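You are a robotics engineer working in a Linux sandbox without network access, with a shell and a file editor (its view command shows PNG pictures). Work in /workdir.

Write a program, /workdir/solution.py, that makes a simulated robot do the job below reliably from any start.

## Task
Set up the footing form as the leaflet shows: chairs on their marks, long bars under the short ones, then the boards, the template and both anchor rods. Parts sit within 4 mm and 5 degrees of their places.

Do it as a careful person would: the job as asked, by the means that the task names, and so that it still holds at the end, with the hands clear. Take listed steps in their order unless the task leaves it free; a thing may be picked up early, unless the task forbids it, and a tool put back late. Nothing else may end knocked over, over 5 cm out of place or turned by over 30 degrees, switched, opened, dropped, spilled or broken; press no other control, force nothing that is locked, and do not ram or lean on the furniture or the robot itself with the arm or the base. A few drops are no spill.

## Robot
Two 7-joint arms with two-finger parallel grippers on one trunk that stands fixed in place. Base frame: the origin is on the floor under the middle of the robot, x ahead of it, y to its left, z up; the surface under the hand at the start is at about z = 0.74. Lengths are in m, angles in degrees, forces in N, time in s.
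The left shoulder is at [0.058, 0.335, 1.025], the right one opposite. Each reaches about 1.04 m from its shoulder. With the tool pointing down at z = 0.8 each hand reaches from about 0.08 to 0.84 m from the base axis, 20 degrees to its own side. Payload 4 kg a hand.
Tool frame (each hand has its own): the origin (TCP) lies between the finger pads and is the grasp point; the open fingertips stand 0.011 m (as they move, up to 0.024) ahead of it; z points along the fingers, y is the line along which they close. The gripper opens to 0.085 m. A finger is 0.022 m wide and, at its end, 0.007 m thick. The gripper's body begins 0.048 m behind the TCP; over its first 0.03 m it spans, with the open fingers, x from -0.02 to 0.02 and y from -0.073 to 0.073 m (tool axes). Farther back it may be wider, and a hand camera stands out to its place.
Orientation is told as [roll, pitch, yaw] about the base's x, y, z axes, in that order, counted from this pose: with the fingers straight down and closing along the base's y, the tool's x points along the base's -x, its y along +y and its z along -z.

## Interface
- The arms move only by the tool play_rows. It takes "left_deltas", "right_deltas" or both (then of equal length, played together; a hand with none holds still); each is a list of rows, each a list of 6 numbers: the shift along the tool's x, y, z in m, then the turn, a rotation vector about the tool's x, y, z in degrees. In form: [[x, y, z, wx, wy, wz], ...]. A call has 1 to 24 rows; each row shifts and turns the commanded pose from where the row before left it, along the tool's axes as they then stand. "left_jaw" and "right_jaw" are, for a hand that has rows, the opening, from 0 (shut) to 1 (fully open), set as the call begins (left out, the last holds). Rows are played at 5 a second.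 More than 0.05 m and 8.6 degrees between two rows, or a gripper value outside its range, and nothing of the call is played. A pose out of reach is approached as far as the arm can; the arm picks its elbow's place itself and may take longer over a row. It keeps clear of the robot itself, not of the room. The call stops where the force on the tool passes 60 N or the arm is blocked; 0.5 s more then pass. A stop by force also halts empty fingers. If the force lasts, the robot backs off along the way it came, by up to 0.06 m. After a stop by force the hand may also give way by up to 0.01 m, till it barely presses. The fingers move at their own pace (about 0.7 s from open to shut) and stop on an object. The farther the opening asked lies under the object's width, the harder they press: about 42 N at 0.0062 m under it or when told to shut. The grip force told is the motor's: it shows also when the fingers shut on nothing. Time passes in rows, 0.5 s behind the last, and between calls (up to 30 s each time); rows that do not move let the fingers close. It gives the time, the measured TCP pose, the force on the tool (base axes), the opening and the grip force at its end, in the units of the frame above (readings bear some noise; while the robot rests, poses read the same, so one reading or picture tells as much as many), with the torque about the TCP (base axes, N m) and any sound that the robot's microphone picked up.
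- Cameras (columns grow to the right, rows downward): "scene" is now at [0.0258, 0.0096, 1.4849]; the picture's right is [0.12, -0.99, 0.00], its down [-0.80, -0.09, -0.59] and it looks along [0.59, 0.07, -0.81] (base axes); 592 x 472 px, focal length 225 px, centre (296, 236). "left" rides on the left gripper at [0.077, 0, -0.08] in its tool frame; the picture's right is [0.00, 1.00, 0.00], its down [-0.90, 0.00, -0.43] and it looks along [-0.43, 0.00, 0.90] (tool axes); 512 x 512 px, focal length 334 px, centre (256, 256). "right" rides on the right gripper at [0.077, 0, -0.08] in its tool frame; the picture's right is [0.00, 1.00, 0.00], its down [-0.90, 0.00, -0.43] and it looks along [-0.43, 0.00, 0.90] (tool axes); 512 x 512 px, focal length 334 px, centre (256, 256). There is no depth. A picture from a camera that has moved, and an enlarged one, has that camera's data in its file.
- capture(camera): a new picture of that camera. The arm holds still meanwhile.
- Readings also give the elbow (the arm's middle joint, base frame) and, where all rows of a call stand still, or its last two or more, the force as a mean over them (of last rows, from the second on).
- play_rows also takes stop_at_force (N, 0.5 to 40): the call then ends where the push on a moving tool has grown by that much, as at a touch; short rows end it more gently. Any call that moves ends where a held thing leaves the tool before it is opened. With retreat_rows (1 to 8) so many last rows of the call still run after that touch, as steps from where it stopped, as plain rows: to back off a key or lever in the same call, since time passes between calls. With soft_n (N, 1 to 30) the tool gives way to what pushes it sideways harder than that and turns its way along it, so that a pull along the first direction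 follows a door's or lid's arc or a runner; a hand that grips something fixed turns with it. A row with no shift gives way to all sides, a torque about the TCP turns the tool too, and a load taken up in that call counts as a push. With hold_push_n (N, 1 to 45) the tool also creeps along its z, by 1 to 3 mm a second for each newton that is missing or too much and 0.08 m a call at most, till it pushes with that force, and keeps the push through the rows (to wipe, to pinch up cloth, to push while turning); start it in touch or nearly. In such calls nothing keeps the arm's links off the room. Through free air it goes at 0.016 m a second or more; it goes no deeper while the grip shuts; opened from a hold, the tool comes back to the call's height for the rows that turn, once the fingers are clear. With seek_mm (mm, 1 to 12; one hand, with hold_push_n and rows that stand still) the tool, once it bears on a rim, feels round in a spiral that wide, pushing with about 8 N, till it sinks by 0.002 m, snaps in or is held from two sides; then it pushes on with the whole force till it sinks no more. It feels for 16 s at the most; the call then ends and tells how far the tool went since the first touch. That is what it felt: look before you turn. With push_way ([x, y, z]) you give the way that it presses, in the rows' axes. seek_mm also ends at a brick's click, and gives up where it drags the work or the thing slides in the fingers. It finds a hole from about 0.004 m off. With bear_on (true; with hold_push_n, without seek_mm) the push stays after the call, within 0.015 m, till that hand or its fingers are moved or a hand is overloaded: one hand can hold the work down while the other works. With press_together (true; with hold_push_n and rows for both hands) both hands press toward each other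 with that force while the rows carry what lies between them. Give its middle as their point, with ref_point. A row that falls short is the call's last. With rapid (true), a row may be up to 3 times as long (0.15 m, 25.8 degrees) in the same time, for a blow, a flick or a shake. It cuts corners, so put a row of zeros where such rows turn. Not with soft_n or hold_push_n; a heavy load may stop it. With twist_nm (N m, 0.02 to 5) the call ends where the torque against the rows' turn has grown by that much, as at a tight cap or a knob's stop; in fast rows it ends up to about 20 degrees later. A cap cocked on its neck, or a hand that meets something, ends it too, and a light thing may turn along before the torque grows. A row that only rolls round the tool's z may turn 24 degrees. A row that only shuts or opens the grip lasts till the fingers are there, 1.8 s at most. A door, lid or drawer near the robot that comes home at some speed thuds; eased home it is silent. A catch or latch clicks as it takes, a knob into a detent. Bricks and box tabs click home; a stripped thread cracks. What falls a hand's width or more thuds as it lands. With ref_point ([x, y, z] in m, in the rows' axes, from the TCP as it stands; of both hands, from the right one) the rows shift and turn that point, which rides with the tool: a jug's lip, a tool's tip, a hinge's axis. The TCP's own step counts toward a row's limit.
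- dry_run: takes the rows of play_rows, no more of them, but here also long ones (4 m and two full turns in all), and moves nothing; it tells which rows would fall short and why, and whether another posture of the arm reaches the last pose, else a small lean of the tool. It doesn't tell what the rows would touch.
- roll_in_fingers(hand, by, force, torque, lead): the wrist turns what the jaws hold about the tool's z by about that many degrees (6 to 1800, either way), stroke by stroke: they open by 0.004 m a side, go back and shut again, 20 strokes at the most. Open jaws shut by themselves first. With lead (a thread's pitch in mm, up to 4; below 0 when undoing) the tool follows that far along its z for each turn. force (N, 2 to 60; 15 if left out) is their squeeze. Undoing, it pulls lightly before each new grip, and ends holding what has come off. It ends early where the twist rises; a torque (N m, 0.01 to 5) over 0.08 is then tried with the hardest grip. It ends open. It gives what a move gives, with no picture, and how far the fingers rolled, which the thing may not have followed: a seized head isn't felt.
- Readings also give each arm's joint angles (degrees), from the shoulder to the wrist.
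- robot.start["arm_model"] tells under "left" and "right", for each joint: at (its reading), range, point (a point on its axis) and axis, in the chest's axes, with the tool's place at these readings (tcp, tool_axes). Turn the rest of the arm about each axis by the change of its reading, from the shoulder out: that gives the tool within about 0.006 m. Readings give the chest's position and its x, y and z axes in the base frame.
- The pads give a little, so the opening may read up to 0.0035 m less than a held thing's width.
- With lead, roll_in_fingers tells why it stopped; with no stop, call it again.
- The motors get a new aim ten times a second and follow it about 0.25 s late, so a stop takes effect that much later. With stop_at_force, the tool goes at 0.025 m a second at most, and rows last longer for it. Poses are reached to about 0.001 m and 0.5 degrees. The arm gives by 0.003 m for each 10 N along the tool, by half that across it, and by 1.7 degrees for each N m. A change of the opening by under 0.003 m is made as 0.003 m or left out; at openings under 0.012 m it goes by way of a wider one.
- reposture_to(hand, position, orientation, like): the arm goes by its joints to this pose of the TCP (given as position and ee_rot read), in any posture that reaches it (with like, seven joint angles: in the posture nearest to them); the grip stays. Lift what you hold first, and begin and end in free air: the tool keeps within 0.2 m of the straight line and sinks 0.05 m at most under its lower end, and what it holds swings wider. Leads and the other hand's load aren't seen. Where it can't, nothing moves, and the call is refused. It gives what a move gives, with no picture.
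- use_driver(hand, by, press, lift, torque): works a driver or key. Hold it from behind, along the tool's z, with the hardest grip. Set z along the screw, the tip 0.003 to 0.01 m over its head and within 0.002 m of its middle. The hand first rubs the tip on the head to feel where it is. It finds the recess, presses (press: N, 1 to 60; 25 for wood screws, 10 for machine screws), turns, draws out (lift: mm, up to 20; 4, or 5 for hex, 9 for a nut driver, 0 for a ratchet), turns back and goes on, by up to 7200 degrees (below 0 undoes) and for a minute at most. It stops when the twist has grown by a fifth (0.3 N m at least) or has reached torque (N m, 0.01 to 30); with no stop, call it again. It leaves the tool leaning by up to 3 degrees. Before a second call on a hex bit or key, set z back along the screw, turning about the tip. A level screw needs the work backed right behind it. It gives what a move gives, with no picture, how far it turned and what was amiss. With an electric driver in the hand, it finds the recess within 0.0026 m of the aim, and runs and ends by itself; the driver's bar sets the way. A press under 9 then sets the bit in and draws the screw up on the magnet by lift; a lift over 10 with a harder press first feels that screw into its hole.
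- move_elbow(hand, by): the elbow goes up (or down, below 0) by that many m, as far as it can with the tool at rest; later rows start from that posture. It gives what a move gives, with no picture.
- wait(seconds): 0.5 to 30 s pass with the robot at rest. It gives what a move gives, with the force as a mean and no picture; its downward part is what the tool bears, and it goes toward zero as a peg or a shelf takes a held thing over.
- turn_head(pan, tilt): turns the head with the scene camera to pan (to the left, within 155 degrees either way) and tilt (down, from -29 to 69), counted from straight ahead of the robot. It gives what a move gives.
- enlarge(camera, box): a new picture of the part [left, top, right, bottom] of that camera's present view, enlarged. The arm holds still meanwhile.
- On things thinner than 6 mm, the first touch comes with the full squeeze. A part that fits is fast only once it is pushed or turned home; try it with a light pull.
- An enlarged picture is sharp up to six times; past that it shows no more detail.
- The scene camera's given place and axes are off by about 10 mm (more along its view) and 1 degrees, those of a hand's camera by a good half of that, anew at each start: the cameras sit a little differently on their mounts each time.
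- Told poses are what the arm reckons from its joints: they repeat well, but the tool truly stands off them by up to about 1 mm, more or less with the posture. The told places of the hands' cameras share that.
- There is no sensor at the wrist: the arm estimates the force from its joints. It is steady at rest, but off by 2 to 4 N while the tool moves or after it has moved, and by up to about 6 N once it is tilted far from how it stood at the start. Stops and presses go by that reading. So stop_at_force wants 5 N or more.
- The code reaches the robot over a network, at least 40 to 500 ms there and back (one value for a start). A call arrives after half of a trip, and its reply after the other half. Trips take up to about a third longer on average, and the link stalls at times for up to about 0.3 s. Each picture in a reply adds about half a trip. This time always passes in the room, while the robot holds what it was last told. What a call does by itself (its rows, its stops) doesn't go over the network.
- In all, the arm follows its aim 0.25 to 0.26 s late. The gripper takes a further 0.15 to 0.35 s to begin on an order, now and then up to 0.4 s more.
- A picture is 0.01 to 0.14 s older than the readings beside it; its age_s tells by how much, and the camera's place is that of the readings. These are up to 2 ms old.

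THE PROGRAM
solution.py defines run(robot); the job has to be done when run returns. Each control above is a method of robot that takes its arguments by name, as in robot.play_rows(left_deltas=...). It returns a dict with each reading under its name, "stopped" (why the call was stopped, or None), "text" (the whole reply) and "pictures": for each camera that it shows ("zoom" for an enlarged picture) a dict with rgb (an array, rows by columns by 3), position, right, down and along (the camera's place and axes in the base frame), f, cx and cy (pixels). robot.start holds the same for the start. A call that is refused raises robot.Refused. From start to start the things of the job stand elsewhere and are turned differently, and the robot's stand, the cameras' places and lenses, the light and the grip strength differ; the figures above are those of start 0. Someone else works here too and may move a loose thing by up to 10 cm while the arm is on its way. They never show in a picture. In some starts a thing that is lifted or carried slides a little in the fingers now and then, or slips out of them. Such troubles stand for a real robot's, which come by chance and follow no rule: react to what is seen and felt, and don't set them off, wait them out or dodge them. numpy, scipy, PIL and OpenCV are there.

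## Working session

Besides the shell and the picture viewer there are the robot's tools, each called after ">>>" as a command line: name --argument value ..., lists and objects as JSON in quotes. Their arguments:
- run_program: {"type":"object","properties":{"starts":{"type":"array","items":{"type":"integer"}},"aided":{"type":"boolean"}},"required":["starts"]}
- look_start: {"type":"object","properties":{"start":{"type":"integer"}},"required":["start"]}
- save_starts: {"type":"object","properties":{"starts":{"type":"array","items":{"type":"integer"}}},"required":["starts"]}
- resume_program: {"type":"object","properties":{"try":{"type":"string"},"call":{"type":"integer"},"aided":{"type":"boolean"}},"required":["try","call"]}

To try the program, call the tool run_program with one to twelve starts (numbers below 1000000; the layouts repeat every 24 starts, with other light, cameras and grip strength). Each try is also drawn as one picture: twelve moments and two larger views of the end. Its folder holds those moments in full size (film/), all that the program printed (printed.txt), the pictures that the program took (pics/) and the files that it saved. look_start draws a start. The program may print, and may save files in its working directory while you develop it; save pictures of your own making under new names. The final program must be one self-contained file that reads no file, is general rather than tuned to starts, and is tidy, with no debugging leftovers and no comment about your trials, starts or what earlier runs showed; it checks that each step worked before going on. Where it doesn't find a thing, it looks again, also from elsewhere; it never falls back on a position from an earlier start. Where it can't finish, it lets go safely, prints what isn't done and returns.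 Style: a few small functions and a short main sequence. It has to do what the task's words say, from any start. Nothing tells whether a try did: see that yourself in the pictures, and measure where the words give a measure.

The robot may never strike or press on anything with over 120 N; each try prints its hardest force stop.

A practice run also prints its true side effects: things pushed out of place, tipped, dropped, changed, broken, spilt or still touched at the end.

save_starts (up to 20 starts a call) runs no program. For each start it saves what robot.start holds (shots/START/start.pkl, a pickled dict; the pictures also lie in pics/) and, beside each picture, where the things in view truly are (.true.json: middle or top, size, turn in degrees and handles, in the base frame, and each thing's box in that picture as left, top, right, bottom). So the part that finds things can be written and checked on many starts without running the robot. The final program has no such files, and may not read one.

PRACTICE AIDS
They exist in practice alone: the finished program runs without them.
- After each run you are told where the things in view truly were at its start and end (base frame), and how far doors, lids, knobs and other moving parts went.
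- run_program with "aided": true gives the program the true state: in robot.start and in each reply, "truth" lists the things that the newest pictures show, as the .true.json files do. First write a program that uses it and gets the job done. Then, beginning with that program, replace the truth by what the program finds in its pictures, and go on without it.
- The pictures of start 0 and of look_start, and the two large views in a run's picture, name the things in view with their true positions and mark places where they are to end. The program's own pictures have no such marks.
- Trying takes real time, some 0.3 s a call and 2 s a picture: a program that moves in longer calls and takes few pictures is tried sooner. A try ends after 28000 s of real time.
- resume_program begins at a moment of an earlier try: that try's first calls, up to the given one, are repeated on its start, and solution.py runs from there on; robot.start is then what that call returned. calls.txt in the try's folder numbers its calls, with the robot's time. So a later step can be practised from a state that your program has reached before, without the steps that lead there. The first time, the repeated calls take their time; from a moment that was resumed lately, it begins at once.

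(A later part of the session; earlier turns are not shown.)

```bash
cd /workdir && cat src/d_find.py
```

```text
# ---------------------------------------------------------------- finding things

WORKSPACE = (0.34, 1.06, -0.9, 0.9)
GRID = 0.002


def ramp(values, low, high):
    return np.clip((values - low) / (high - low), 0, 1)


def area_around(point, half):
    return point[0] - half, point[0] + half, point[1] - half, point[1] + half


def level_grid(area, z, step):
    x, y = np.meshgrid(np.arange(area[0], area[1], step), np.arange(area[2], area[3], step))
    return np.stack([x, y, np.full_like(x, z)], -1)


def bench_colours(view):
    """Log colours of the picture where the bench top would be."""
    points = level_grid((0.45, 0.95, -0.65, 0.7), TABLE, 0.008).reshape(-1, 3)
    points = points[view.sees(points)]
    return np.log(lookup(view.rgb, view.project(points)[None])[0] + 4) if len(points) else np.full((1, 3), 5.0)


def bench_tint(views):
    """The colour cast of a camera, from the greyest part of what it sees."""
    colours = np.vstack([bench_colours(view) for view in views])
    tints = colours - colours.mean(1, keepdims=True)
    tint = np.zeros(3)
    for _ in range(3):
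        away = norm(tints - tint, axis=1)
        tint = np.median(tints[away <= np.percentile(away, 40)], 0)
    return tint


def cue(view, name):
    """How well each pixel fits a material, from 0 to 1."""
    if not view.cues:
        colours = np.log(cv2.GaussianBlur(view.rgb, (0, 0), 0.8) + 4) - view.tint
        bench = bench_colours(view) - view.tint
        greyness = bench.std(1)
        light = colours.mean(2) - np.median(bench[greyness <= max(np.percentile(greyness, 15), 0.03)])
        red, yellow = colours[..., 0] - colours[..., 1], colours[..., 1] - colours[..., 2]
        blue = -red - yellow
        cues = {
            "orange": ramp(red, 0.28, 0.42) * ramp(yellow, 0.12, 0.22) * ramp(colours[..., 0], 3.9, 4.3),
            "yellow": ramp(yellow - abs(red), 0.2, 0.35),
            "rust": ramp(red, 0.07, 0.15) * ramp(-red, -0.55, -0.42) * ramp(red - yellow, -0.02, 0.05),
            "pale": ramp(light, 0.08, 0.24) * ramp(-yellow, -0.5, -0.35),
            "steel": ramp(blue - (cv2.medianBlur(np.uint8(np.clip(128 + 250 * blue, 0, 255)), 51) - 127.5) / 250, 0.015, 0.06),
        }
        cues["dark rust"] = cues["rust"] * ramp(-light, 0.1, 0.35)
        cues["wood"] = np.maximum(cues["pale"], ramp(yellow, 0.16, 0.24) * ramp(light, -0.4, -0.1))
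        cues["paper"] = cues["pale"] * ramp(blue, -0.03, 0.02)
        cues["bench"] = ramp(-np.hypot(red, yellow), -0.1, -0.06) * ramp(light, -0.9, -0.6)
        view.cues = {key: value.astype(np.float32) for key, value in cues.items()}
    return view.cues[name]


def plan_view(views, material, points, others=()):
    """How well the views agree that the points of a level grid are of that material."""
    image, seen = np.zeros((2, *points.shape[:2]), np.float32)
    for view in views:
        pixels = view.project(points)
        free = lookup(view.free(others, points[0, 0, 2] + 0.002), pixels)
        image += free * lookup(cue(view, material), pixels)
        seen += free
    return image / np.maximum(seen, 1)


def find_bench(views):
    """The area of the bench top, as far back as the arms reach."""
    points = level_grid(WORKSPACE, TABLE, 0.004)
    grey = cv2.morphologyEx(np.uint8(plan_view(views, "bench", points) > 0.5), cv2.MORPH_OPEN, np.ones((5, 5)))
    rows = np.nonzero(grey.mean(1) > 0.4)[0]
    if len(rows) < 50:
        raise Setback("the bench top does not show")
    columns = np.nonzero(grey[rows].mean(0) > 0.4)[0]
    return points[0, columns[0], 0], WORKSPACE[1], points[rows[0], 0, 1], points[rows[-1], 0, 1]


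class Pattern:
    """How a thing at rest looks from above: patches of one material at one height over its support.

    The patches are (x, y) ranges about the thing's place; rest is its pose in that place.
    """

    def __init__(self, material, height, patches, least, step=3, rim=0.009, rest=np.eye(4)):
        self.material, self.height, self.patches = material, height, patches
        self.least, self.step, self.rim, self.rest = least, step, rim, rest

    def kernel(self, yaw, side):
        """The patches less their rim: all of it, or on one side alone."""
        half = int((max(np.hypot(max(map(abs, x)), max(map(abs, y))) for x, y in self.patches) + self.rim) / GRID) + 2
        mask = np.zeros((2 * half + 1,) * 2, np.uint8)
        for x, y in self.patches:
            corners = apply(flat(0, 0, 0, yaw), [(x[i], y[j], 0) for i, j in ((0, 0), (0, 1), (1, 1), (1, 0))])
            cv2.fillConvexPoly(mask, np.int32((corners[:, :2] / GRID + half) * 16), 1, shift=4)
        away = cv2.distanceTransform(1 - mask, cv2.DIST_L2, 3) * GRID
        local = apply(flat(0, 0, 0, -yaw), level_grid((-half, half + 1) * 2, 0, 1) * GRID)
        rim = (away > 0.003) & (away < self.rim) & (side * local[..., 1] >= 0)
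        rim = rim * np.where(abs(local[..., 0]) > max(max(x) for x, _ in self.patches), 4, 1)
        return np.float32(mask / mask.sum() - rim / max(rim.sum(), 1))

    def places(self, views, others, area, support, most=12):
        """The best matches in a plan view made of all the views, as level poses on the support."""
        points = level_grid(area, support + self.height, GRID)
        image = plan_view(views, self.material, points, others)
        rows, columns = np.nonzero(image > 0.4)
        if len(rows) < 20:
            return []
        crop = np.s_[max(rows.min() - 20, 0):rows.max() + 20, max(columns.min() - 20, 0):columns.max() + 20]
        image, points = image[crop], points[crop]
        best, yaws = np.zeros_like(image), np.zeros_like(image)
        for yaw in np.arange(0, 180, self.step) * DEG:
            score = np.min([cv2.filter2D(image, -1, self.kernel(yaw, side), borderType=cv2.BORDER_CONSTANT)
                            for side in (both(1) if self.material == "steel" else [0])], 0)
            yaws[score > best] = yaw
            best = np.maximum(best, score)
        found = []
        while len(found) < most and best.max() > self.least:
            at = np.unravel_index(best.argmax(), best.shape)
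            found.append(flat(*points[at][:2], support, yaws[at]))
            local = abs(apply(inv(found[-1]), points))
            best[(local[..., 0] < max(1.8 * self.patches[0][0][1], 0.025)) & (local[..., 1] < 0.02)] = 0
        return found


ROD_LYING = frame((0.022, 0, WASHER), (0, -np.arcsin((WASHER - 0.006) / (ROD_BELOW - 0.002)), 0))
CHAIR_LYING = frame((-0.025, 0, 0.02), (0, 96.5 * DEG, 0))
BOARD_LYING = frame((0, HIGH / 2, THICK / 2), (np.pi / 2, 0, 0))
BAR_LYING = frame((0, 0, BAR / 2))
CLEATS = [((sign * 0.147, sign * 0.166), both(0.07)) for sign in (1, -1)] + \
         [(both(0.08), (sign * 0.1215, sign * 0.1405)) for sign in (1, -1)]
BEAMS = [(both(0.085), (sign * 0.048, sign * 0.067)) for sign in (1, -1)] + \
        [((sign * 0.069, sign * 0.083), both(0.048)) for sign in (1, -1)]


def strip(length, width):
    return [(both(length / 2), both(width / 2))]


PATTERNS = {
    "casting board": Pattern("wood", PLATE + 0.012, CLEATS, 0.3, 2, 0.012),
    "rod block": Pattern("pale", 0.04, strip(0.13, 0.058), 0.5, 5),
    "bar rest": Pattern("pale", 0.018, BEAMS, 0.25),
    "short board": Pattern("pale", HIGH, strip(0.28, 0.017), 0.35, 2),
    "long board": Pattern("pale", HIGH, strip(0.33, 0.017), 0.35, 2),
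    "template": Pattern("yellow", THICK, strip(0.316, 0.036), 0.3),
    "long bar": Pattern("dark rust", 0.008, strip(0.21, 0.01), 0.35, rest=BAR_LYING),
    "short bar": Pattern("dark rust", 0.008, strip(0.16, 0.01), 0.35, rest=BAR_LYING),
    "rod": Pattern("steel", 0.013, strip(0.113, 0.01), 0.15, 5, rest=ROD_LYING),
    "chair": Pattern("orange", 0.022, strip(0.03, 0.03), 0.33, 180, 0.035),
}
FALLEN = {
    "short board": Pattern("pale", THICK, strip(0.28, HIGH), 0.35, rest=BOARD_LYING),
    "long board": Pattern("pale", THICK, strip(0.33, HIGH), 0.35, rest=BOARD_LYING),
    "chair": Pattern("orange", 0.02, strip(0.05, 0.03), 0.33, 30, 0.03, rest=CHAIR_LYING),
}
RESTING = (0.008, 0.008, 1e-4, 1e-4, 1e-4, 0.08)
SEATED = (0.0015, 0.0015, 1e-4, 1e-3, 1e-3, 0.02)
UNSEATED = (0.005, 0.005, 0.004, 0.04, 0.04, 0.06)
ASKEW = (0.008, 0.008, 0.005, 0.08, 0.04, 0.08)
LEANING = {
    "long bar": (0.008, 0.008, 0.003, 1e-4, 0.02, 0.06), "short bar": (0.008, 0.008, 0.003, 1e-4, 0.03, 0.06),
    "rod": (0.008, 0.006, 0.002, 1e-4, 0.06, 0.08), "chair": (0.005, 0.005, 0.001, 0.01, 0.01, 0.15),
    "template": (0.008, 0.008, 0.003, 0.03, 0.02, 0.06),
}


def patterns(kind):
    return [table[kind] for table in (PATTERNS, FALLEN) if kind in table]


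def rest_of(thing):
    """The thing's pose at rest, and the heading of its place."""
    rest = patterns(thing.kind)[-1 if thing.fallen else 0].rest
    return rest, yaw_of(thing.pose @ inv(rest))


def lying_flat(thing, others=()):
    """The thing if it lay flat where it is: on the bench, or a bar in a groove of the bar rest."""
    rest, yaw = rest_of(thing)
    racked = any((abs(apply(inv(other.pose), thing.middle)[:2]) < (0.07, 0.05)).all()
                 for other in others if other.kind == "bar rest" and thing.kind.endswith("bar"))
    level = thing.moved(flat(0, 0, TABLE + GROOVE * racked, yaw) @ rest)
    return level.moved(frame((thing.middle - level.middle) * (1, 1, 0)) @ level.pose)


def best_views(thing, views, others):
    core = apply(thing.pose, thing.shape.core)
    worths = {view: view.sees(core, others).mean() * view.focal / norm(view.eye - thing.at) for view in views}
    return sorted((view for view in views if worths[view] > 0), key=worths.get)[-4:]


def settle(thing, views, others, base=None):
    """A thing at rest, fitted to the few views that show it best; one in the form is measured against the base."""
    best = best_views(thing, views, others)
    if not best:
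        return thing.moved(thing.pose)
    if base:
        return refine(thing, best, others, SEATED, [base], frame(thing.middle), (0.004, 0.0015))
    sigma, pivot = ASKEW if thing.fallen else LEANING.get(thing.kind), flat(*thing.middle, rest_of(thing)[1])
    if sigma is None or len(best) == 1:
        return refine(thing, best, others, RESTING, pivot=pivot)
    free = refine(thing, best, others, sigma, pivot=pivot)
    level = lying_flat(free, others)
    rise = free.middle[2] - level.middle[2]
    if rise > 0.004:
        return free
    level = refine(level, best, others, RESTING, pivot=frame(level.middle))
    return free if rise > -0.001 and free.share > level.share + 0.08 else level


def cover(kind, poses, views, others, body=None):
    """For each pose, how much of the thing's body falls on its material in the views."""
    body = SHAPES[kind].core if body is None else body
    points = np.stack([apply(pose, body) for pose in poses])
    total, count = np.zeros(len(poses)), 1e-9
    for view in views:
        clear = view.sees(points[len(poses) // 2], others)
        if clear.any():
            total += lookup(cue(view, PATTERNS[kind].material), view.project(points[:, clear])).sum(1)
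            count += clear.sum()
    return total / count


def guesses(kind, place, rest, views, others):
    """The poses that a thing may have at a place; for a chair, the one near it that covers the most orange."""
    if kind != "chair":
        return [place @ flat(0, 0, 0, turn) @ rest for turn in (0, np.pi)[:1 + (kind == "rod" or rest is BOARD_LYING)]]
    turns = np.arange(0, 360, 15) if rest is CHAIR_LYING else np.arange(0, 90, 10)
    for reach, yaws in ((0.016, turns * DEG), (0.004, np.linspace(-9, 9, 5) * DEG)):
        steps = np.linspace(-reach, reach, 7)
        tries = [place @ flat(x, y, 0, yaw) for x, y, yaw in product(steps, steps, yaws)]
        place = tries[cover(kind, [pose @ rest for pose in tries], views, others).argmax()]
    return [place @ rest]


def clashes(thing, others, share=0.15):
    """Whether the thing takes up the same room as one of the others."""
    return any(np.mean(one.distance(apply(two.pose, two.shape.core), 0.002) < 0.001) > share
               for other in others for one, two in ((thing, other), (other, thing)))


def credible(thing, views, others):
    share, covered = {"orange": (0.6, 0.7), "yellow": (0.6, 0.6), "dark rust": (0.6, 0.6), "steel": (0.72, 0.15),
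                      "pale": (0.63, 0)}[PATTERNS[thing.kind].material]
    return thing.share > share and thing.count > 90 and cover(thing.kind, [thing.pose], views, others)[0] >= covered


def merit(thing, views, others):
    """Ranks rival fits. A bar that goes on beyond one of its ends is another bar."""
    beyond = np.outer(thing.shape.bounds[1, 0] + np.array([0.008, 0.016, 0.024]), (1, 0, 0))
    overhang = max(cover(thing.kind, [thing.pose], views, others, sign * beyond)[0] for sign in (-1, 1))
    return (thing.share - 0.4 - 0.25 * overhang * ("bar" in thing.kind)) * thing.count ** 0.3


def best_near(thing, views, others):
    """A long thing also fits fairly well when shifted along itself or onto a shadow, so its place is searched for."""
    best, step = settle(thing, views, others), np.ptp(thing.shape.bounds[:, 0]) / 20
    jumps = [flat(count * step, 0, 0) for count in (-1, 1, -2, 2, -3, 3, -4, 4)]
    for jump in jumps + [flat(0, y, 0, y / step / 10) for y in both(0.005)]:
        if 0.4 < best.share < 0.8 and thing.kind in ("short board", "long board", "template", "rod"):
            fit = settle(thing.moved(best.pose @ jump), views, others)
            best = fit if fit.share > best.share + 0.03 else best
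    return best


def detect(wanted, views, others, bench, disturbed=False):
    """The likeliest things that the views show, up to as many of each kind as the list names.

    Once something has gone wrong, they may also have fallen over or lie on the casting board.
    """
    found, area = [], np.add(bench, (-0.02, 0, -0.02, 0.02))
    for kind in sorted(set(wanted)):
        supports = (TABLE, TABLE + PLATE)[:1 + (disturbed or kind in ("long bar", "short bar"))]
        for pattern, support in product(patterns(kind)[:1 + disturbed], supports):
            for place in pattern.places(views, others, area, support):
                near = [view for view in views if view.shows(view.project(place[:3, 3]), -60)]
                things = [Thing(kind, pose) for pose in guesses(kind, place, pattern.rest, near, others)]
                found += [best_near(thing, near, others) for thing in things if not clashes(thing, others, 0.35)]
    kept = []
    for thing in sorted(found, key=lambda fit: -merit(fit, views, others)):
        known = [*kept, *others]
        if sum(other.kind == thing.kind for other in kept) < wanted.count(thing.kind) and not clashes(thing, known):
            thing = best_near(thing, views, known)
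            kept += [thing] * int(credible(thing, views, known))
    return kept


def detect_in_form(kind, pose, views, others, base):
    """The part that sits in that pose or is caught over it at one end or both, in a list that is empty without it."""
    length = np.ptp(SHAPES[kind].bounds[:, 0])
    caught = [raised(pose, height * (1 - abs(end) / 2)) @ frame(turn=(0, end * height / (0.8 * length), 0))
              for height, end in product((0.015, NOTCH_DEPTH), (-1, 0, 1)) if height < length / 5]
    views = best_views(Thing(kind, pose), views, others)
    fits = [refine(guess, views, others, UNSEATED, [base], frame(guess.middle), (0.008, 0.004, 0.0015))
            for guess in (Thing(kind, start) for start in [pose, *caught]) if views]
    return sorted((fit for fit in fits if credible(fit, views, others)), key=lambda fit: -fit.share)[:1]


def find_leaflet(view):
    """From the lower edge of the largest sheet of paper at the back of the bench."""
    points = level_grid((0.8, 1.2, -0.5, 0.6), TABLE, 0.004)
    pixels = view.project(points)
    paper = np.uint8(lookup(cue(view, "paper"), pixels) * view.shows(pixels) > 0.5)
    count, labels, stats, _ = cv2.connectedComponentsWithStats(cv2.morphologyEx(paper, cv2.MORPH_OPEN, np.ones((3, 3))))
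    if count < 2 or stats[1:, 4].max() < 800:
        return []
    sheet = labels == 1 + stats[1:, 4].argmax()
    rows = np.nonzero(sheet.any(1))[0]
    edge = points[rows, sheet[rows].argmax(1), :2]
    slope = np.median((edge[20:, 0] - edge[:-20, 0]) / (edge[20:, 1] - edge[:-20, 1]))
    offset = np.median(edge[:, 0] - slope * edge[:, 1])
    span = edge[abs(edge[:, 0] - slope * edge[:, 1] - offset) < 0.008, 1]
    middle = (span.min() + span.max()) / 2
    return [Thing("leaflet", flat(offset + slope * middle, middle, TABLE, -np.arctan(slope)))]


# ---------------------------------------------------------------- calibration

def sight_casting_board(view, area):
    """The casting board as one view shows it, free in all six ways, in a list that is empty without it."""
    for place in PATTERNS["casting board"].places([view], [], area, TABLE, most=2):
        board = Thing("casting board", raised(place, PLATE))
        board = refine(board, [view], [], (0.01, 0.01, 0.02, 0.03, 0.03, 0.03), widths=(0.018, 0.01, 0.005, 0.002))
        if board.share > 0.6 and board.count > 200:
            return [board]
    return []


def sight_fingertips(pictures):
    """Where the camera sits on the hand, judged by the open fingertips alone, and that sighting."""
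    view = View({**pictures[0], "rgb": np.max([picture["rgb"] for picture in pictures], 0)}, CAMERA)
    tips = refine(Thing("fingertips", np.eye(4)), [view], [], [0.008] * 3 + [1e-4] * 3,
                  widths=(0.013, 0.006, 0.003, 0.001))
    view.pose = inv(tips.pose) @ CAMERA
    return view, tips.moved(np.eye(4))


def solve_mount(sightings, fingertips):
    """How a hand camera sits on its hand, and where that arm has the casting board.

    Each sighting is a view, taken to be from the fingertips' mount, and the thing as it showed there.
    """
    first = sightings[0][1]
    level = flat(*first.at[:2], TABLE + PLATE, yaw_of(first.pose))
    sigma = np.array([0.01] * 3 + [0.02] * 3 + [0.03, 0.03, 0.001, 0.003, 0.003, 0.03])

    def misses(values):
        parts = [values / sigma]
        for view, thing in [*sightings, fingertips]:
            points = thing.shape.edges[::len(thing.shape.edges) // 12, :3]
            modelled = np.eye(4)
            if thing.kind == "casting board":
                modelled = level @ nudge(values[6:]) @ flat(0, 0, 0, np.pi * (thing.pose[:3, 0] @ level[:3, 0] < 0))
            pixels = view.pixels(apply(inv(view.pose @ nudge(values)) @ modelled, points))
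            parts.append((pixels - view.project(apply(thing.pose, points))).ravel() / 1.5)
        return np.concatenate(parts)

    values = least_squares(misses, np.zeros(12), x_scale=sigma, loss="soft_l1").x
    return fingertips[0].pose @ nudge(values), level @ nudge(values[6:])
```

```bash
cd /workdir && ls runs/019_start116 runs/019_start116/pics | head -30; for s in 107 113; do echo "== $s"; grep -vE "^\S+ \S+  (plan|  look|  track|   sink)" runs/019_start$s/log.txt | cut -c1-220 | grep -n -A8 -B3 -m2 -E "SETBACK"; done
```

```text
runs/019_start116:
calls.txt
film
film.png
log.txt
o001_setback.jpg
o002_setback.jpg
o003_setback.jpg
o004_setback.jpg
o005_setback.jpg
o006_setback.jpg
o007_setback.jpg
o008_setback.jpg
o009_setback.jpg
o010_setback.jpg
o011_setback.jpg
o012_setback.jpg
o013_setback.jpg
o014_setback.jpg
o015_setback.jpg
o016_setback.jpg
o017_setback.jpg
o018_setback.jpg
o019_setback.jpg
o020_setback.jpg
pics
printed.txt
solution.py

runs/019_start116/pics:
== 107
51-[430s c286]   look short bar [ 0.9 -0.9  0. ] dy-0.4 s0.99/92 0/0 86/273 91/79 #31
52-[431s c289]   look short bar [-0.5 -0.7  0. ] dy-0.4 s0.97/92 0/0 85/223 68/62 #32
53-[446s c300]    play failed left stopped in row 6 (left hand): the held thing left the tool; the commanded pose is now the  [0.1323 0.0444] [ 12.5  45.2 -33.1  76.4  38.4  56.3 -53.9] [-0.4  1.6 -1.7]
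54:[446s c300] SETBACK in insert the left arm did not get there ['bar rest [ 0.578 -0.19   0.751] y94 s0.85', 'short bar [-0.5 -0.7  0. ] dy-0.4 s0.97/92'] #33
55-[509s c347] stock 14 4 ['short bar'] 86 82 92 83 93 97 94 92 0 0 0 0 0 0
56:[509s c347] SETBACK in look_round not all parts are to be seen ['bar rest [ 0.578 -0.19   0.751] y94 s0.85', 'short bar [29.9 30.9 48.2] dy-1.7 s0.21/329'] #34
57-[573s c392] stock 15 4 [] 86 82 92 83 93 97 94 92 0 0 0 0 0 0 90
58-[573s c392] FILL short bar [0.646 0.184 0.801]
59-[590s c396]   look short bar [0.5 0.2 0. ] dy-0.4 s0.99/92 100/69 76/218 83/129 80/80 #35
60-[593s c400]   look short bar [-0.  -0.3  0. ] dy-0.5 s0.97/86 0/0 78/141 87/77 80/44 #36
61-[609s c413]   track short bar [ 0.4 -0.4 -0.5] dy-0.1 s0.90/119 fits 1 inhand [ 0.4 -0.2  0.6] [ 0.1  0.2 -0.2] open 0.0122 #37
62-[613s c415]    sink to -2: at -0.5 off [0.3 0.3] ang 0.3 [ 0.4 -0.4  2.6] 
63-[613s c415]   let go at [0.6466 0.1843 0.7999] F [ 0.4 -0.4  2.6]
64-[621s c422]   inspect short bar [ 0.8  0.3 -0.3] dy-0.3 s0.78/184 off [-0.2 -0.1 -0. ] [ 0.  0. -0.] others 80 76 89 71 89 84 #38
== 113
4-[164s c82]   look chair [ 0.2  0.1 -0. ] dy0.6 s0.92/130 0/0 99/47 #2
5-[181s c92]    play failed left stopped in row 22 (left hand): the held thing left the tool; the commanded pose is now the [0.0245 0.0716] [ 34.3  34.2  19.4 102.   18.7   3.9 -34.8] [ 0.1 -1.8  0.7]
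6-[181s c92]    SOUND ['heard: thud']
7:[181s c92] SETBACK in insert the left arm did not get there ['chair [ 0.2  0.1 -0. ] dy0.6 s0.92/130', 'short bar [0.1 0.8 0.3] dy0.0 s0.99/47'] #3
8-[247s c141] stock 14 4 ['chair'] 88 96 95 90 98 95 96 87 98 96 96 95 91 88
9:[247s c141] SETBACK in look_round not all parts are to be seen ['chair [-165.8  -22.9   -0. ] dy8.6 s0.92/130', 'chair [-167.1 -204.    13. ] dy-18.7 s0.00/420'] #4
10-[311s c184] stock 14 4 ['chair'] 88 96 95 90 98 95 96 87 98 96 96 95 91 88
11-[311s c184] FILL chair [0.71  0.17  0.752]
12-[325s c188]   look chair [ 0.2 -0.9 -0. ] dy-0.6 s0.88/124 100/55 54/45 90/131 100/14 100/32 95/129 #5
13-[328s c192]   look chair [-0.3 -1.1 -0. ] dy-0.2 s0.89/98 100/23 79/23 77/162 0/0 99/48 93/126 #6
14-[344s c204]   track chair [ 0.4 -1.   0.1] dy-0.5 s0.51/62 fits 19 inhand [0.5 0.5 0.4] [0.1 0.1 0. ] open 0.0272 #7
15-[348s c206]    sink to -2: at 0.0 off [-0.2 -0.2] ang 0.2 [ 3.2 -1.   3.5] 
16-[348s c206]   let go at [0.7102 0.1697 0.752 ] F [ 3.2 -1.   3.5]
17-[357s c213]   inspect chair [ 1.2 -1.  -0. ] dy0.4 s0.91/260 off [ 0.   0.1 -0. ] [-0.  0.  0.] others  #8
```

```bash
cd /workdir && cat src/a_geo.py | sed -n 1,421p
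```

```text
"""Sets up the footing form: chairs, long bars, short bars, boards, template, anchor rods.

Parts are found by colour and shape, then measured by fitting their edge models to the
pictures. All poses are 4x4 matrices in the base frame; lengths in m, angles in radians.
"""
from collections import Counter, namedtuple
from contextlib import contextmanager, suppress
from functools import cached_property, lru_cache
from itertools import product

import cv2
import numpy as np
from numpy.linalg import inv, norm
from scipy.linalg import block_diag
from scipy.ndimage import gaussian_filter1d
from scipy.optimize import least_squares
from scipy.spatial.transform import Rotation

DEG = np.pi / 180
TABLE = 0.74


# ---------------------------------------------------------------- geometry

def frame(shift=(0, 0, 0), turn=(0, 0, 0)):
    pose = np.eye(4)
    pose[:3, :3] = cv2.Rodrigues(np.array(turn, float))[0]
    pose[:3, 3] = shift
    return pose


def flat(x, y, z, yaw=0.0):
    return frame((x, y, z), (0, 0, yaw))


def nudge(six):
    return frame(six[:3], six[3:6])


def raised(pose, height):
    return frame((0, 0, height)) @ pose


def apply(pose, points):
    return np.asarray(points) @ pose[:3, :3].T + pose[:3, 3]


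def turn_of(pose):
    return Rotation.from_matrix(pose[:3, :3]).as_rotvec()


def yaw_of(pose):
    return np.arctan2(pose[1, 0] - pose[0, 1], pose[0, 0] + pose[1, 1])


def wrap(angle):
    return (angle + np.pi) % (2 * np.pi) - np.pi


def unit(vectors):
    return vectors / np.maximum(norm(vectors, axis=-1, keepdims=True), 1e-12)


def gap(a, b):
    """Distance and angle between two poses."""
    return norm(a[:3, 3] - b[:3, 3]), norm(turn_of(inv(a) @ b))


def part_way(a, b, share):
    step = inv(a) @ b
    return a @ frame(share * step[:3, 3], share * turn_of(step))


def tool_pose(point, heading, lean=(0, 0)):
    """Fingers down, camera toward the heading, then the fingers swung toward the lean."""
    return frame(point, (lean[1], -lean[0], 0)) @ flat(0, 0, 0, heading) @ np.diag([1., -1, -1, 1])


def heading_and_lean(tools):
    x, z = tools[..., :3, 0], tools[..., :3, 2]
    ahead = x[..., :2] + z[..., :2] * x[..., 2:] / (1.000001 - z[..., 2:])
    return np.arctan2(ahead[..., 1], ahead[..., 0]), unit(z[..., :2]) * np.arccos(np.clip(-z[..., 2:], -1, 1))


# ---------------------------------------------------------------- shapes

class Shape:
    """Boxes and cylinders (along x) that hide and obstruct, and edges to match in pictures.

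    An edge sample is a row: point, tangent, and the side that is brighter (zero if unknown).
    """

    def __init__(self, spacing=0.004, vagueness=0.0004):
        self.spacing, self.vagueness, self.boxes, self.cylinders = spacing, vagueness, [], []
        self.edges = np.zeros((0, 9))

    def box(self, x, y, z):
        self.boxes.append(np.sort([x, y, z]).T)

    def cylinder(self, start, end, radius):
        self.cylinders.append((start, end, radius))
        self.box((start, end), (-radius, radius), (-radius, radius))

    def line(self, a, b, bright=(0, 0, 0)):
        a, b = np.array(a, float), np.array(b, float)
        count = max(1, round(norm(b - a) / self.spacing))
        rows = [np.r_[a + (b - a) * (i + 0.5) / count, unit(b - a), bright] for i in range(count)]
        self.edges = np.vstack([self.edges, rows])

    def outline(self, x, y, z, inside=0, corner=0.0):
        """A level rectangle; inside is 1 where it is brighter than its surroundings, -1 where darker."""
        (x0, x1), (y0, y1) = sorted(x), sorted(y)
        for side, sign in ((y0, inside), (y1, -inside)):
            self.line((x0 + corner, side, z), (x1 - corner, side, z), (0, sign, 0))
        for side, sign in ((x0, inside), (x1, -inside)):
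            self.line((side, y0 + corner, z), (side, y1 - corner, z), (sign, 0, 0))

    def uprights(self, xs, ys, z):
        for x, y in product(xs, ys):
            self.line((x, y, z[0]), (x, y, z[1]))

    def hole(self, x, z, radius):
        for angle in np.arange(12) * np.pi / 6:
            out = np.array([np.cos(angle), np.sin(angle), 0])
            self.edges = np.vstack([self.edges, np.r_[(x, 0, z) + radius * out, -out[1], out[0], 0, out]])

    def samples(self, eye):
        """The edges, with the outlines that the cylinders show to an eye in the shape's frame."""
        rows = [self.edges]
        toward = np.r_[0, unit(eye[1:])]
        across = np.cross((1, 0, 0), toward)
        for start, end, radius in self.cylinders:
            count = max(1, round((end - start) / self.spacing))
            along = np.outer(start + (end - start) * (np.arange(count) + 0.5) / count, (1, 0, 0))
            cosine = min(radius / max(norm(eye[1:]), 1e-6), 1)
            for sign in (-1, 1):
                out = cosine * toward + sign * np.sqrt(1 - cosine ** 2) * across
                rows.append(np.c_[along + radius * out, np.tile(np.r_[1, 0, 0, out], (count, 1))])
            for x, sign in ((start, -1), (end, 1)):
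                facing = np.sign(eye[0] - x) == sign
                angles = np.linspace(-1.1, 1.1, int(radius / 0.0009)) + np.pi * facing
                out = np.outer(np.cos(angles), toward) + np.outer(np.sin(angles), across)
                rows.append(np.c_[(x, 0, 0) + radius * out, np.cross((1, 0, 0), out),
                                  np.tile((sign, 0, 0), (len(out), 1))])
        return np.vstack(rows)

    @cached_property
    def corners(self):
        return np.array([corner for low, high in self.boxes for corner in product(*zip(low, high))])

    @cached_property
    def bounds(self):
        return np.array([self.corners.min(0), self.corners.max(0)])

    @cached_property
    def core(self):
        """Points spread through the inside of the boxes."""
        points = []
        for low, high in self.boxes:
            counts = np.ceil((high - low) / max(2.5 * self.spacing, 0.0075)).astype(int)
            axes = [a + (b - a) * (np.arange(n) + 0.5) / n for a, b, n in zip(low, high, counts)]
            points.append(np.stack(np.meshgrid(*axes), -1).reshape(-1, 3))
        return np.vstack(points)

    @cached_property
    def skin(self):
        """Points on the surface, closer on the thin pieces."""
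        points = []
        for low, high in self.boxes:
            spacing = np.clip((high - low).min() / 3, 0.003, 0.012)
            axes = [np.linspace(a, b, int(np.ceil((b - a) / spacing)) + 1) for a, b in zip(low, high)]
            grid = np.stack(np.meshgrid(*axes), -1).reshape(-1, 3)
            points.append(grid[((grid == low) | (grid == high)).any(1)])
            if self.cylinders:
                points[-1][:, 1:] *= high[1] / np.maximum(norm(points[-1][:, 1:], axis=1, keepdims=True), high[1])
        return np.vstack(points)


def both(half):
    return -half, half


THICK, HIGH, NOTCH, NOTCH_DEPTH, TAB = 0.019, 0.0889, 0.0206, 0.045, 0.0196
MARK_X, MARK_Y = 0.075, 0.05
WALL_X, WALL_Y = 0.1365, 0.1111
PLATE, SEAT, CHAIR_HIGH, POSTS, PIN = 0.012, 0.0297, 0.06, 0.027, 0.016
BAR, GROOVE = 0.0127, 0.0127
ROD_HOLE, ROD_BELOW, NUT_TOP, ROD_TOP, WASHER = 0.035, 0.08, 0.014, 0.035, 0.016


def casting_shape():
    shape = Shape(0.007, 0.00015)
    shape.box(both(0.1845), both(0.157), (-PLATE, 0))
    shape.outline(both(0.1843), both(0.157), -0.0005)
    for x, y in product(both(MARK_X), both(MARK_Y)):
        for half, inside in ((0.0245, 1), (0.0215, -1)):
            shape.outline((x - half, x + half), (y - half, y + half), 0, inside, 0.003)
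    for sign in (-1, 1):
        for x, y in (((sign * 0.147, sign * 0.166), both(0.07)), (both(0.08), (sign * 0.1215, sign * 0.1405))):
            shape.box(x, y, (0, 0.0117))
            shape.outline(x, y, 0.0117, 1)
    return shape


def chair_shape():
    shape = Shape(0.002)
    shape.box(both(0.02), both(0.02), (0, 0.0035))
    shape.outline(both(0.02), both(0.02), 0.0035, corner=0.005)
    shape.outline(both(0.02), both(0.02), 0, corner=0.005)
    shape.box(both(0.0115), both(0.0115), (SEAT - 0.004, SEAT))
    shape.outline(both(0.0115), both(0.0115), SEAT, corner=0.005)
    for sx, sy in product((-1, 1), repeat=2):
        x, y = (sx * 0.007, sx * 0.0135), (sy * 0.007, sy * 0.0135)
        tip_x, tip_y = (sx * 0.0105, sx * 0.0135), (sy * 0.0105, sy * 0.0135)
        shape.box(x, y, (0.0035, 0.05))
        shape.box(tip_x, tip_y, (0.05, CHAIR_HIGH))
        shape.uprights(x, y, (0.005, 0.049))
        shape.uprights(x[1:], y[1:], (0.049, CHAIR_HIGH))
        shape.outline(tip_x, tip_y, CHAIR_HIGH)
    return shape


def bar_shape(length):
    shape = Shape()
    shape.cylinder(-length / 2, length / 2, BAR / 2 - 0.0004)
    return shape


def board_shape(notch_at, open_above):
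    """A board on its edge, with a notch near each end; those with notches above carry a pin."""
    shape, y, top = Shape(), both(THICK / 2), HIGH - 0.0007
    inner, outer, end = notch_at - NOTCH / 2, notch_at + NOTCH / 2, notch_at + NOTCH / 2 + TAB
    floor = HIGH - NOTCH_DEPTH if open_above else NOTCH_DEPTH
    body, toothed = ((0, floor), (floor, top)) if open_above else ((floor, top), (0, floor))
    teeth = [(-end, -outer), both(inner), (outer, end)]
    shape.box(both(end), y, body)
    for x in teeth:
        shape.box(x, y, toothed)
    for x in teeth if open_above else [both(end)]:
        shape.outline(x, y, top, 1)
    for x in [both(end)] if open_above else teeth:
        shape.outline(x, y, 0.0003)
    for x in ((-outer, -inner), (inner, outer)):
        shape.outline(x, y, floor)
        shape.uprights(x, y, toothed)
    shape.uprights(both(end), y, (0, top))
    if open_above:
        shape.box(both(0.003), both(0.003), (top, HIGH + PIN))
    return shape


def template_shape():
    shape = Shape()
    shape.box(both(0.158), both(0.019), (0, THICK - 0.0007))
    for z in (0.0007, THICK - 0.0007):
        shape.outline(both(0.158), both(0.019), z)
    for sign, (x, radius) in product((-1, 1), ((ROD_HOLE, 0.0069), (WALL_X, 0.00365))):
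        shape.hole(sign * x, THICK - 0.0009, radius)
    return shape


def rod_shape():
    """Along x from the tip to the top, with the origin under the washer."""
    shape = Shape(0.003)
    for start, end, radius in ((-ROD_BELOW, 0, 0.006), (0, 0.003, WASHER), (0.003, NUT_TOP, 0.0103),
                               (NUT_TOP, ROD_TOP, 0.006)):
        shape.cylinder(start, end, radius)
    return shape


def block_shape():
    shape = Shape()
    shape.box(both(0.065), both(0.03), (0, 0.0395))
    shape.outline(both(0.065), both(0.03), 0.0395, 1)
    for x in both(0.03):
        shape.hole(x, 0.04, 0.0072)
    return shape


def rest_shape():
    shape = Shape()
    for sign in (-1, 1):
        beam, rail = (sign * 0.048, sign * 0.067), (sign * 0.069, sign * 0.083)
        shape.box(both(0.085), beam, (0, GROOVE))
        shape.box(rail, both(0.048), (0, 0.01))
        shape.outline(rail, both(0.048), 0.01, 1)
        for x in ((-0.085, -0.074), (-0.052, -0.032), (-0.01, 0.01), (0.032, 0.052), (0.074, 0.085)):
            shape.box(x, beam, (GROOVE, 0.022))
            shape.outline(x, beam, 0.022, 1)
    return shape


def leaflet_shape():
    """Behind its lower edge, which runs along y."""
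    shape = Shape()
    for step in range(6):
        shape.box((0.028 * step if step else -0.012, 0.2), both(0.212), (0, 0.045 * (step + 1)))
    return shape


def fingertip_reach(opening):
    return np.sqrt(0.0572 ** 2 - (opening / 2 - 0.0055) ** 2) - 0.0329


@lru_cache(None)
def gripper_shape(opening):
    shape, half, tip = Shape(), opening / 2, fingertip_reach(opening)
    for sign in (-1, 1):
        for x, inner, outer, near, far in ((0.011, 0, 0.007, 0.012, 0), (0.011, 0, 0.010, 0.024, 0.012),
                                           (0.011, 0, 0.014, 0.038, 0.024), (0.0195, 0.002, 0.032, 0.072, 0.038)):
            shape.box(both(x), (sign * (half + inner), sign * (half + outer)), (tip - near, tip - far))
    shape.box(both(0.02), both(0.073), (-0.1, -0.048))
    shape.box(both(0.04), both(0.045), (-0.15, -0.075))
    shape.box(both(0.047), both(0.047), (-0.36, -0.15))
    shape.box((0.047, 0.08), both(0.047), (-0.2, -0.14))
    shape.box((0.058, 0.106), both(0.02), (-0.12, -0.074))
    return shape


def fingertips_shape():
    """The outline that the open pads show to the hand's camera."""
    shape, tip = Shape(0.0015, 0), fingertip_reach(0.085)
    shape.box(both(0.001), both(0.001), (0, 0.001))
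    for sign in (-1, 1):
        inner = sign * 0.0425
        shape.line((0.009, inner, tip), (-0.009, inner, tip), (0, -sign, 0))
        shape.line((-0.011, inner, tip - 0.003), (-0.011, inner, tip - 0.034), (0, -sign, 0))
        shape.line((0.011, inner, tip), (0.011, inner + sign * 0.006, tip))
    return shape


ROUND = ("long bar", "short bar", "rod")
SHAPES = {
    "casting board": casting_shape(), "chair": chair_shape(),
    "long bar": bar_shape(0.21), "short bar": bar_shape(0.16),
    "short board": board_shape(WALL_Y, True), "long board": board_shape(WALL_X, False),
    "template": template_shape(), "rod": rod_shape(),
    "rod block": block_shape(), "bar rest": rest_shape(), "leaflet": leaflet_shape(),
    "fingertips": fingertips_shape(),
}


def crossing(boxes, eye, rays):
    """How far along each ray it enters and leaves each box."""
    a, b = (boxes[:, 0] - eye) / rays, (boxes[:, 1] - eye) / rays
    return np.minimum(a, b).max(2), np.maximum(a, b).min(2)


class Thing:
    """A shape at a pose. A fitted thing also tells what share of how many edge samples were met."""

    def __init__(self, kind, pose, shape=None):
        self.kind, self.pose, self.shape = kind, pose, shape or SHAPES[kind]
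        self.share, self.count = 0.0, 0

    @property
    def at(self):
        return self.pose[:3, 3]

    @property
    def corners(self):
        return apply(self.pose, self.shape.corners)

    @property
    def middle(self):
        return apply(self.pose, self.shape.bounds.mean(0))

    @property
    def fallen(self):
        return self.kind not in ROUND and self.pose[2, 2] < 0.7

    @property
    def confirmed(self):
        return self.share > 0.55 and self.count > 40

    @property
    def refuted(self):
        return self.share < 0.38 and self.count > 70

    def moved(self, pose):
        return Thing(self.kind, pose, self.shape)

    def stray(self, other):
        """How far the corners of the same thing in another pose are from these, at most."""
        return norm(other.corners - self.corners, axis=1).max()

    def adopt(self, fit):
        """Takes on a new measurement; one that differs by no more than its noise counts half."""
        self.pose = part_way(self.pose, fit.pose, 0.5) if self.stray(fit) < 0.002 else fit.pose

    def distance(self, points, limit=np.inf):
        """Of each point from the thing, up to the limit; below zero inside."""
        (low, high), boxes = self.shape.bounds, np.array(self.shape.boxes)
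        local, distances = apply(inv(self.pose), points), np.full(len(points), limit)
        if self.shape.cylinders:
            local[:, 1], local[:, 2] = norm(local[:, 1:], axis=1), 0
        near = ((local > low - limit) & (local < high + limit)).all(1)
        out = np.maximum(boxes[:, 0] - local[near, None], local[near, None] - boxes[:, 1])
        distances[near] = (norm(np.maximum(out, 0), axis=2) + np.minimum(out.max(2), 0)).min(1)
        return np.minimum(distances, limit)

    def hides(self, points, eye):
        """Which points lie behind the thing, seen from the eye."""
        back = inv(self.pose)
        eye = apply(back, eye)
        rays = (apply(back, points) - eye)[:, None] + 1e-9
        enter, leave = crossing(self.shape.bounds[None], eye, rays)
        hidden = ((enter < leave) & (enter < 1) & (leave > 0))[:, 0]
        if not hidden.any():
            return hidden
        rays = rays[hidden]
        enter, leave = crossing(np.array(self.shape.boxes) + [[0.0004], [-0.0004]], eye, rays)
        if self.shape.cylinders:
            radii = np.array([cylinder[2] for cylinder in self.shape.cylinders]) - 0.0004
            square = (rays[..., 1:] ** 2).sum(2)
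            middle = -(rays[..., 1:] @ eye[1:]) / square
            spread = middle ** 2 - (eye[1:] @ eye[1:] - radii ** 2) / square
            half = np.where(spread > 0, np.sqrt(abs(spread)), -1)
            enter, leave = np.maximum(enter, middle - half), np.minimum(leave, middle + half)
        hidden[hidden] = ((enter < leave) & (enter < 1) & (enter > 0)).any(1)
        return hidden
```

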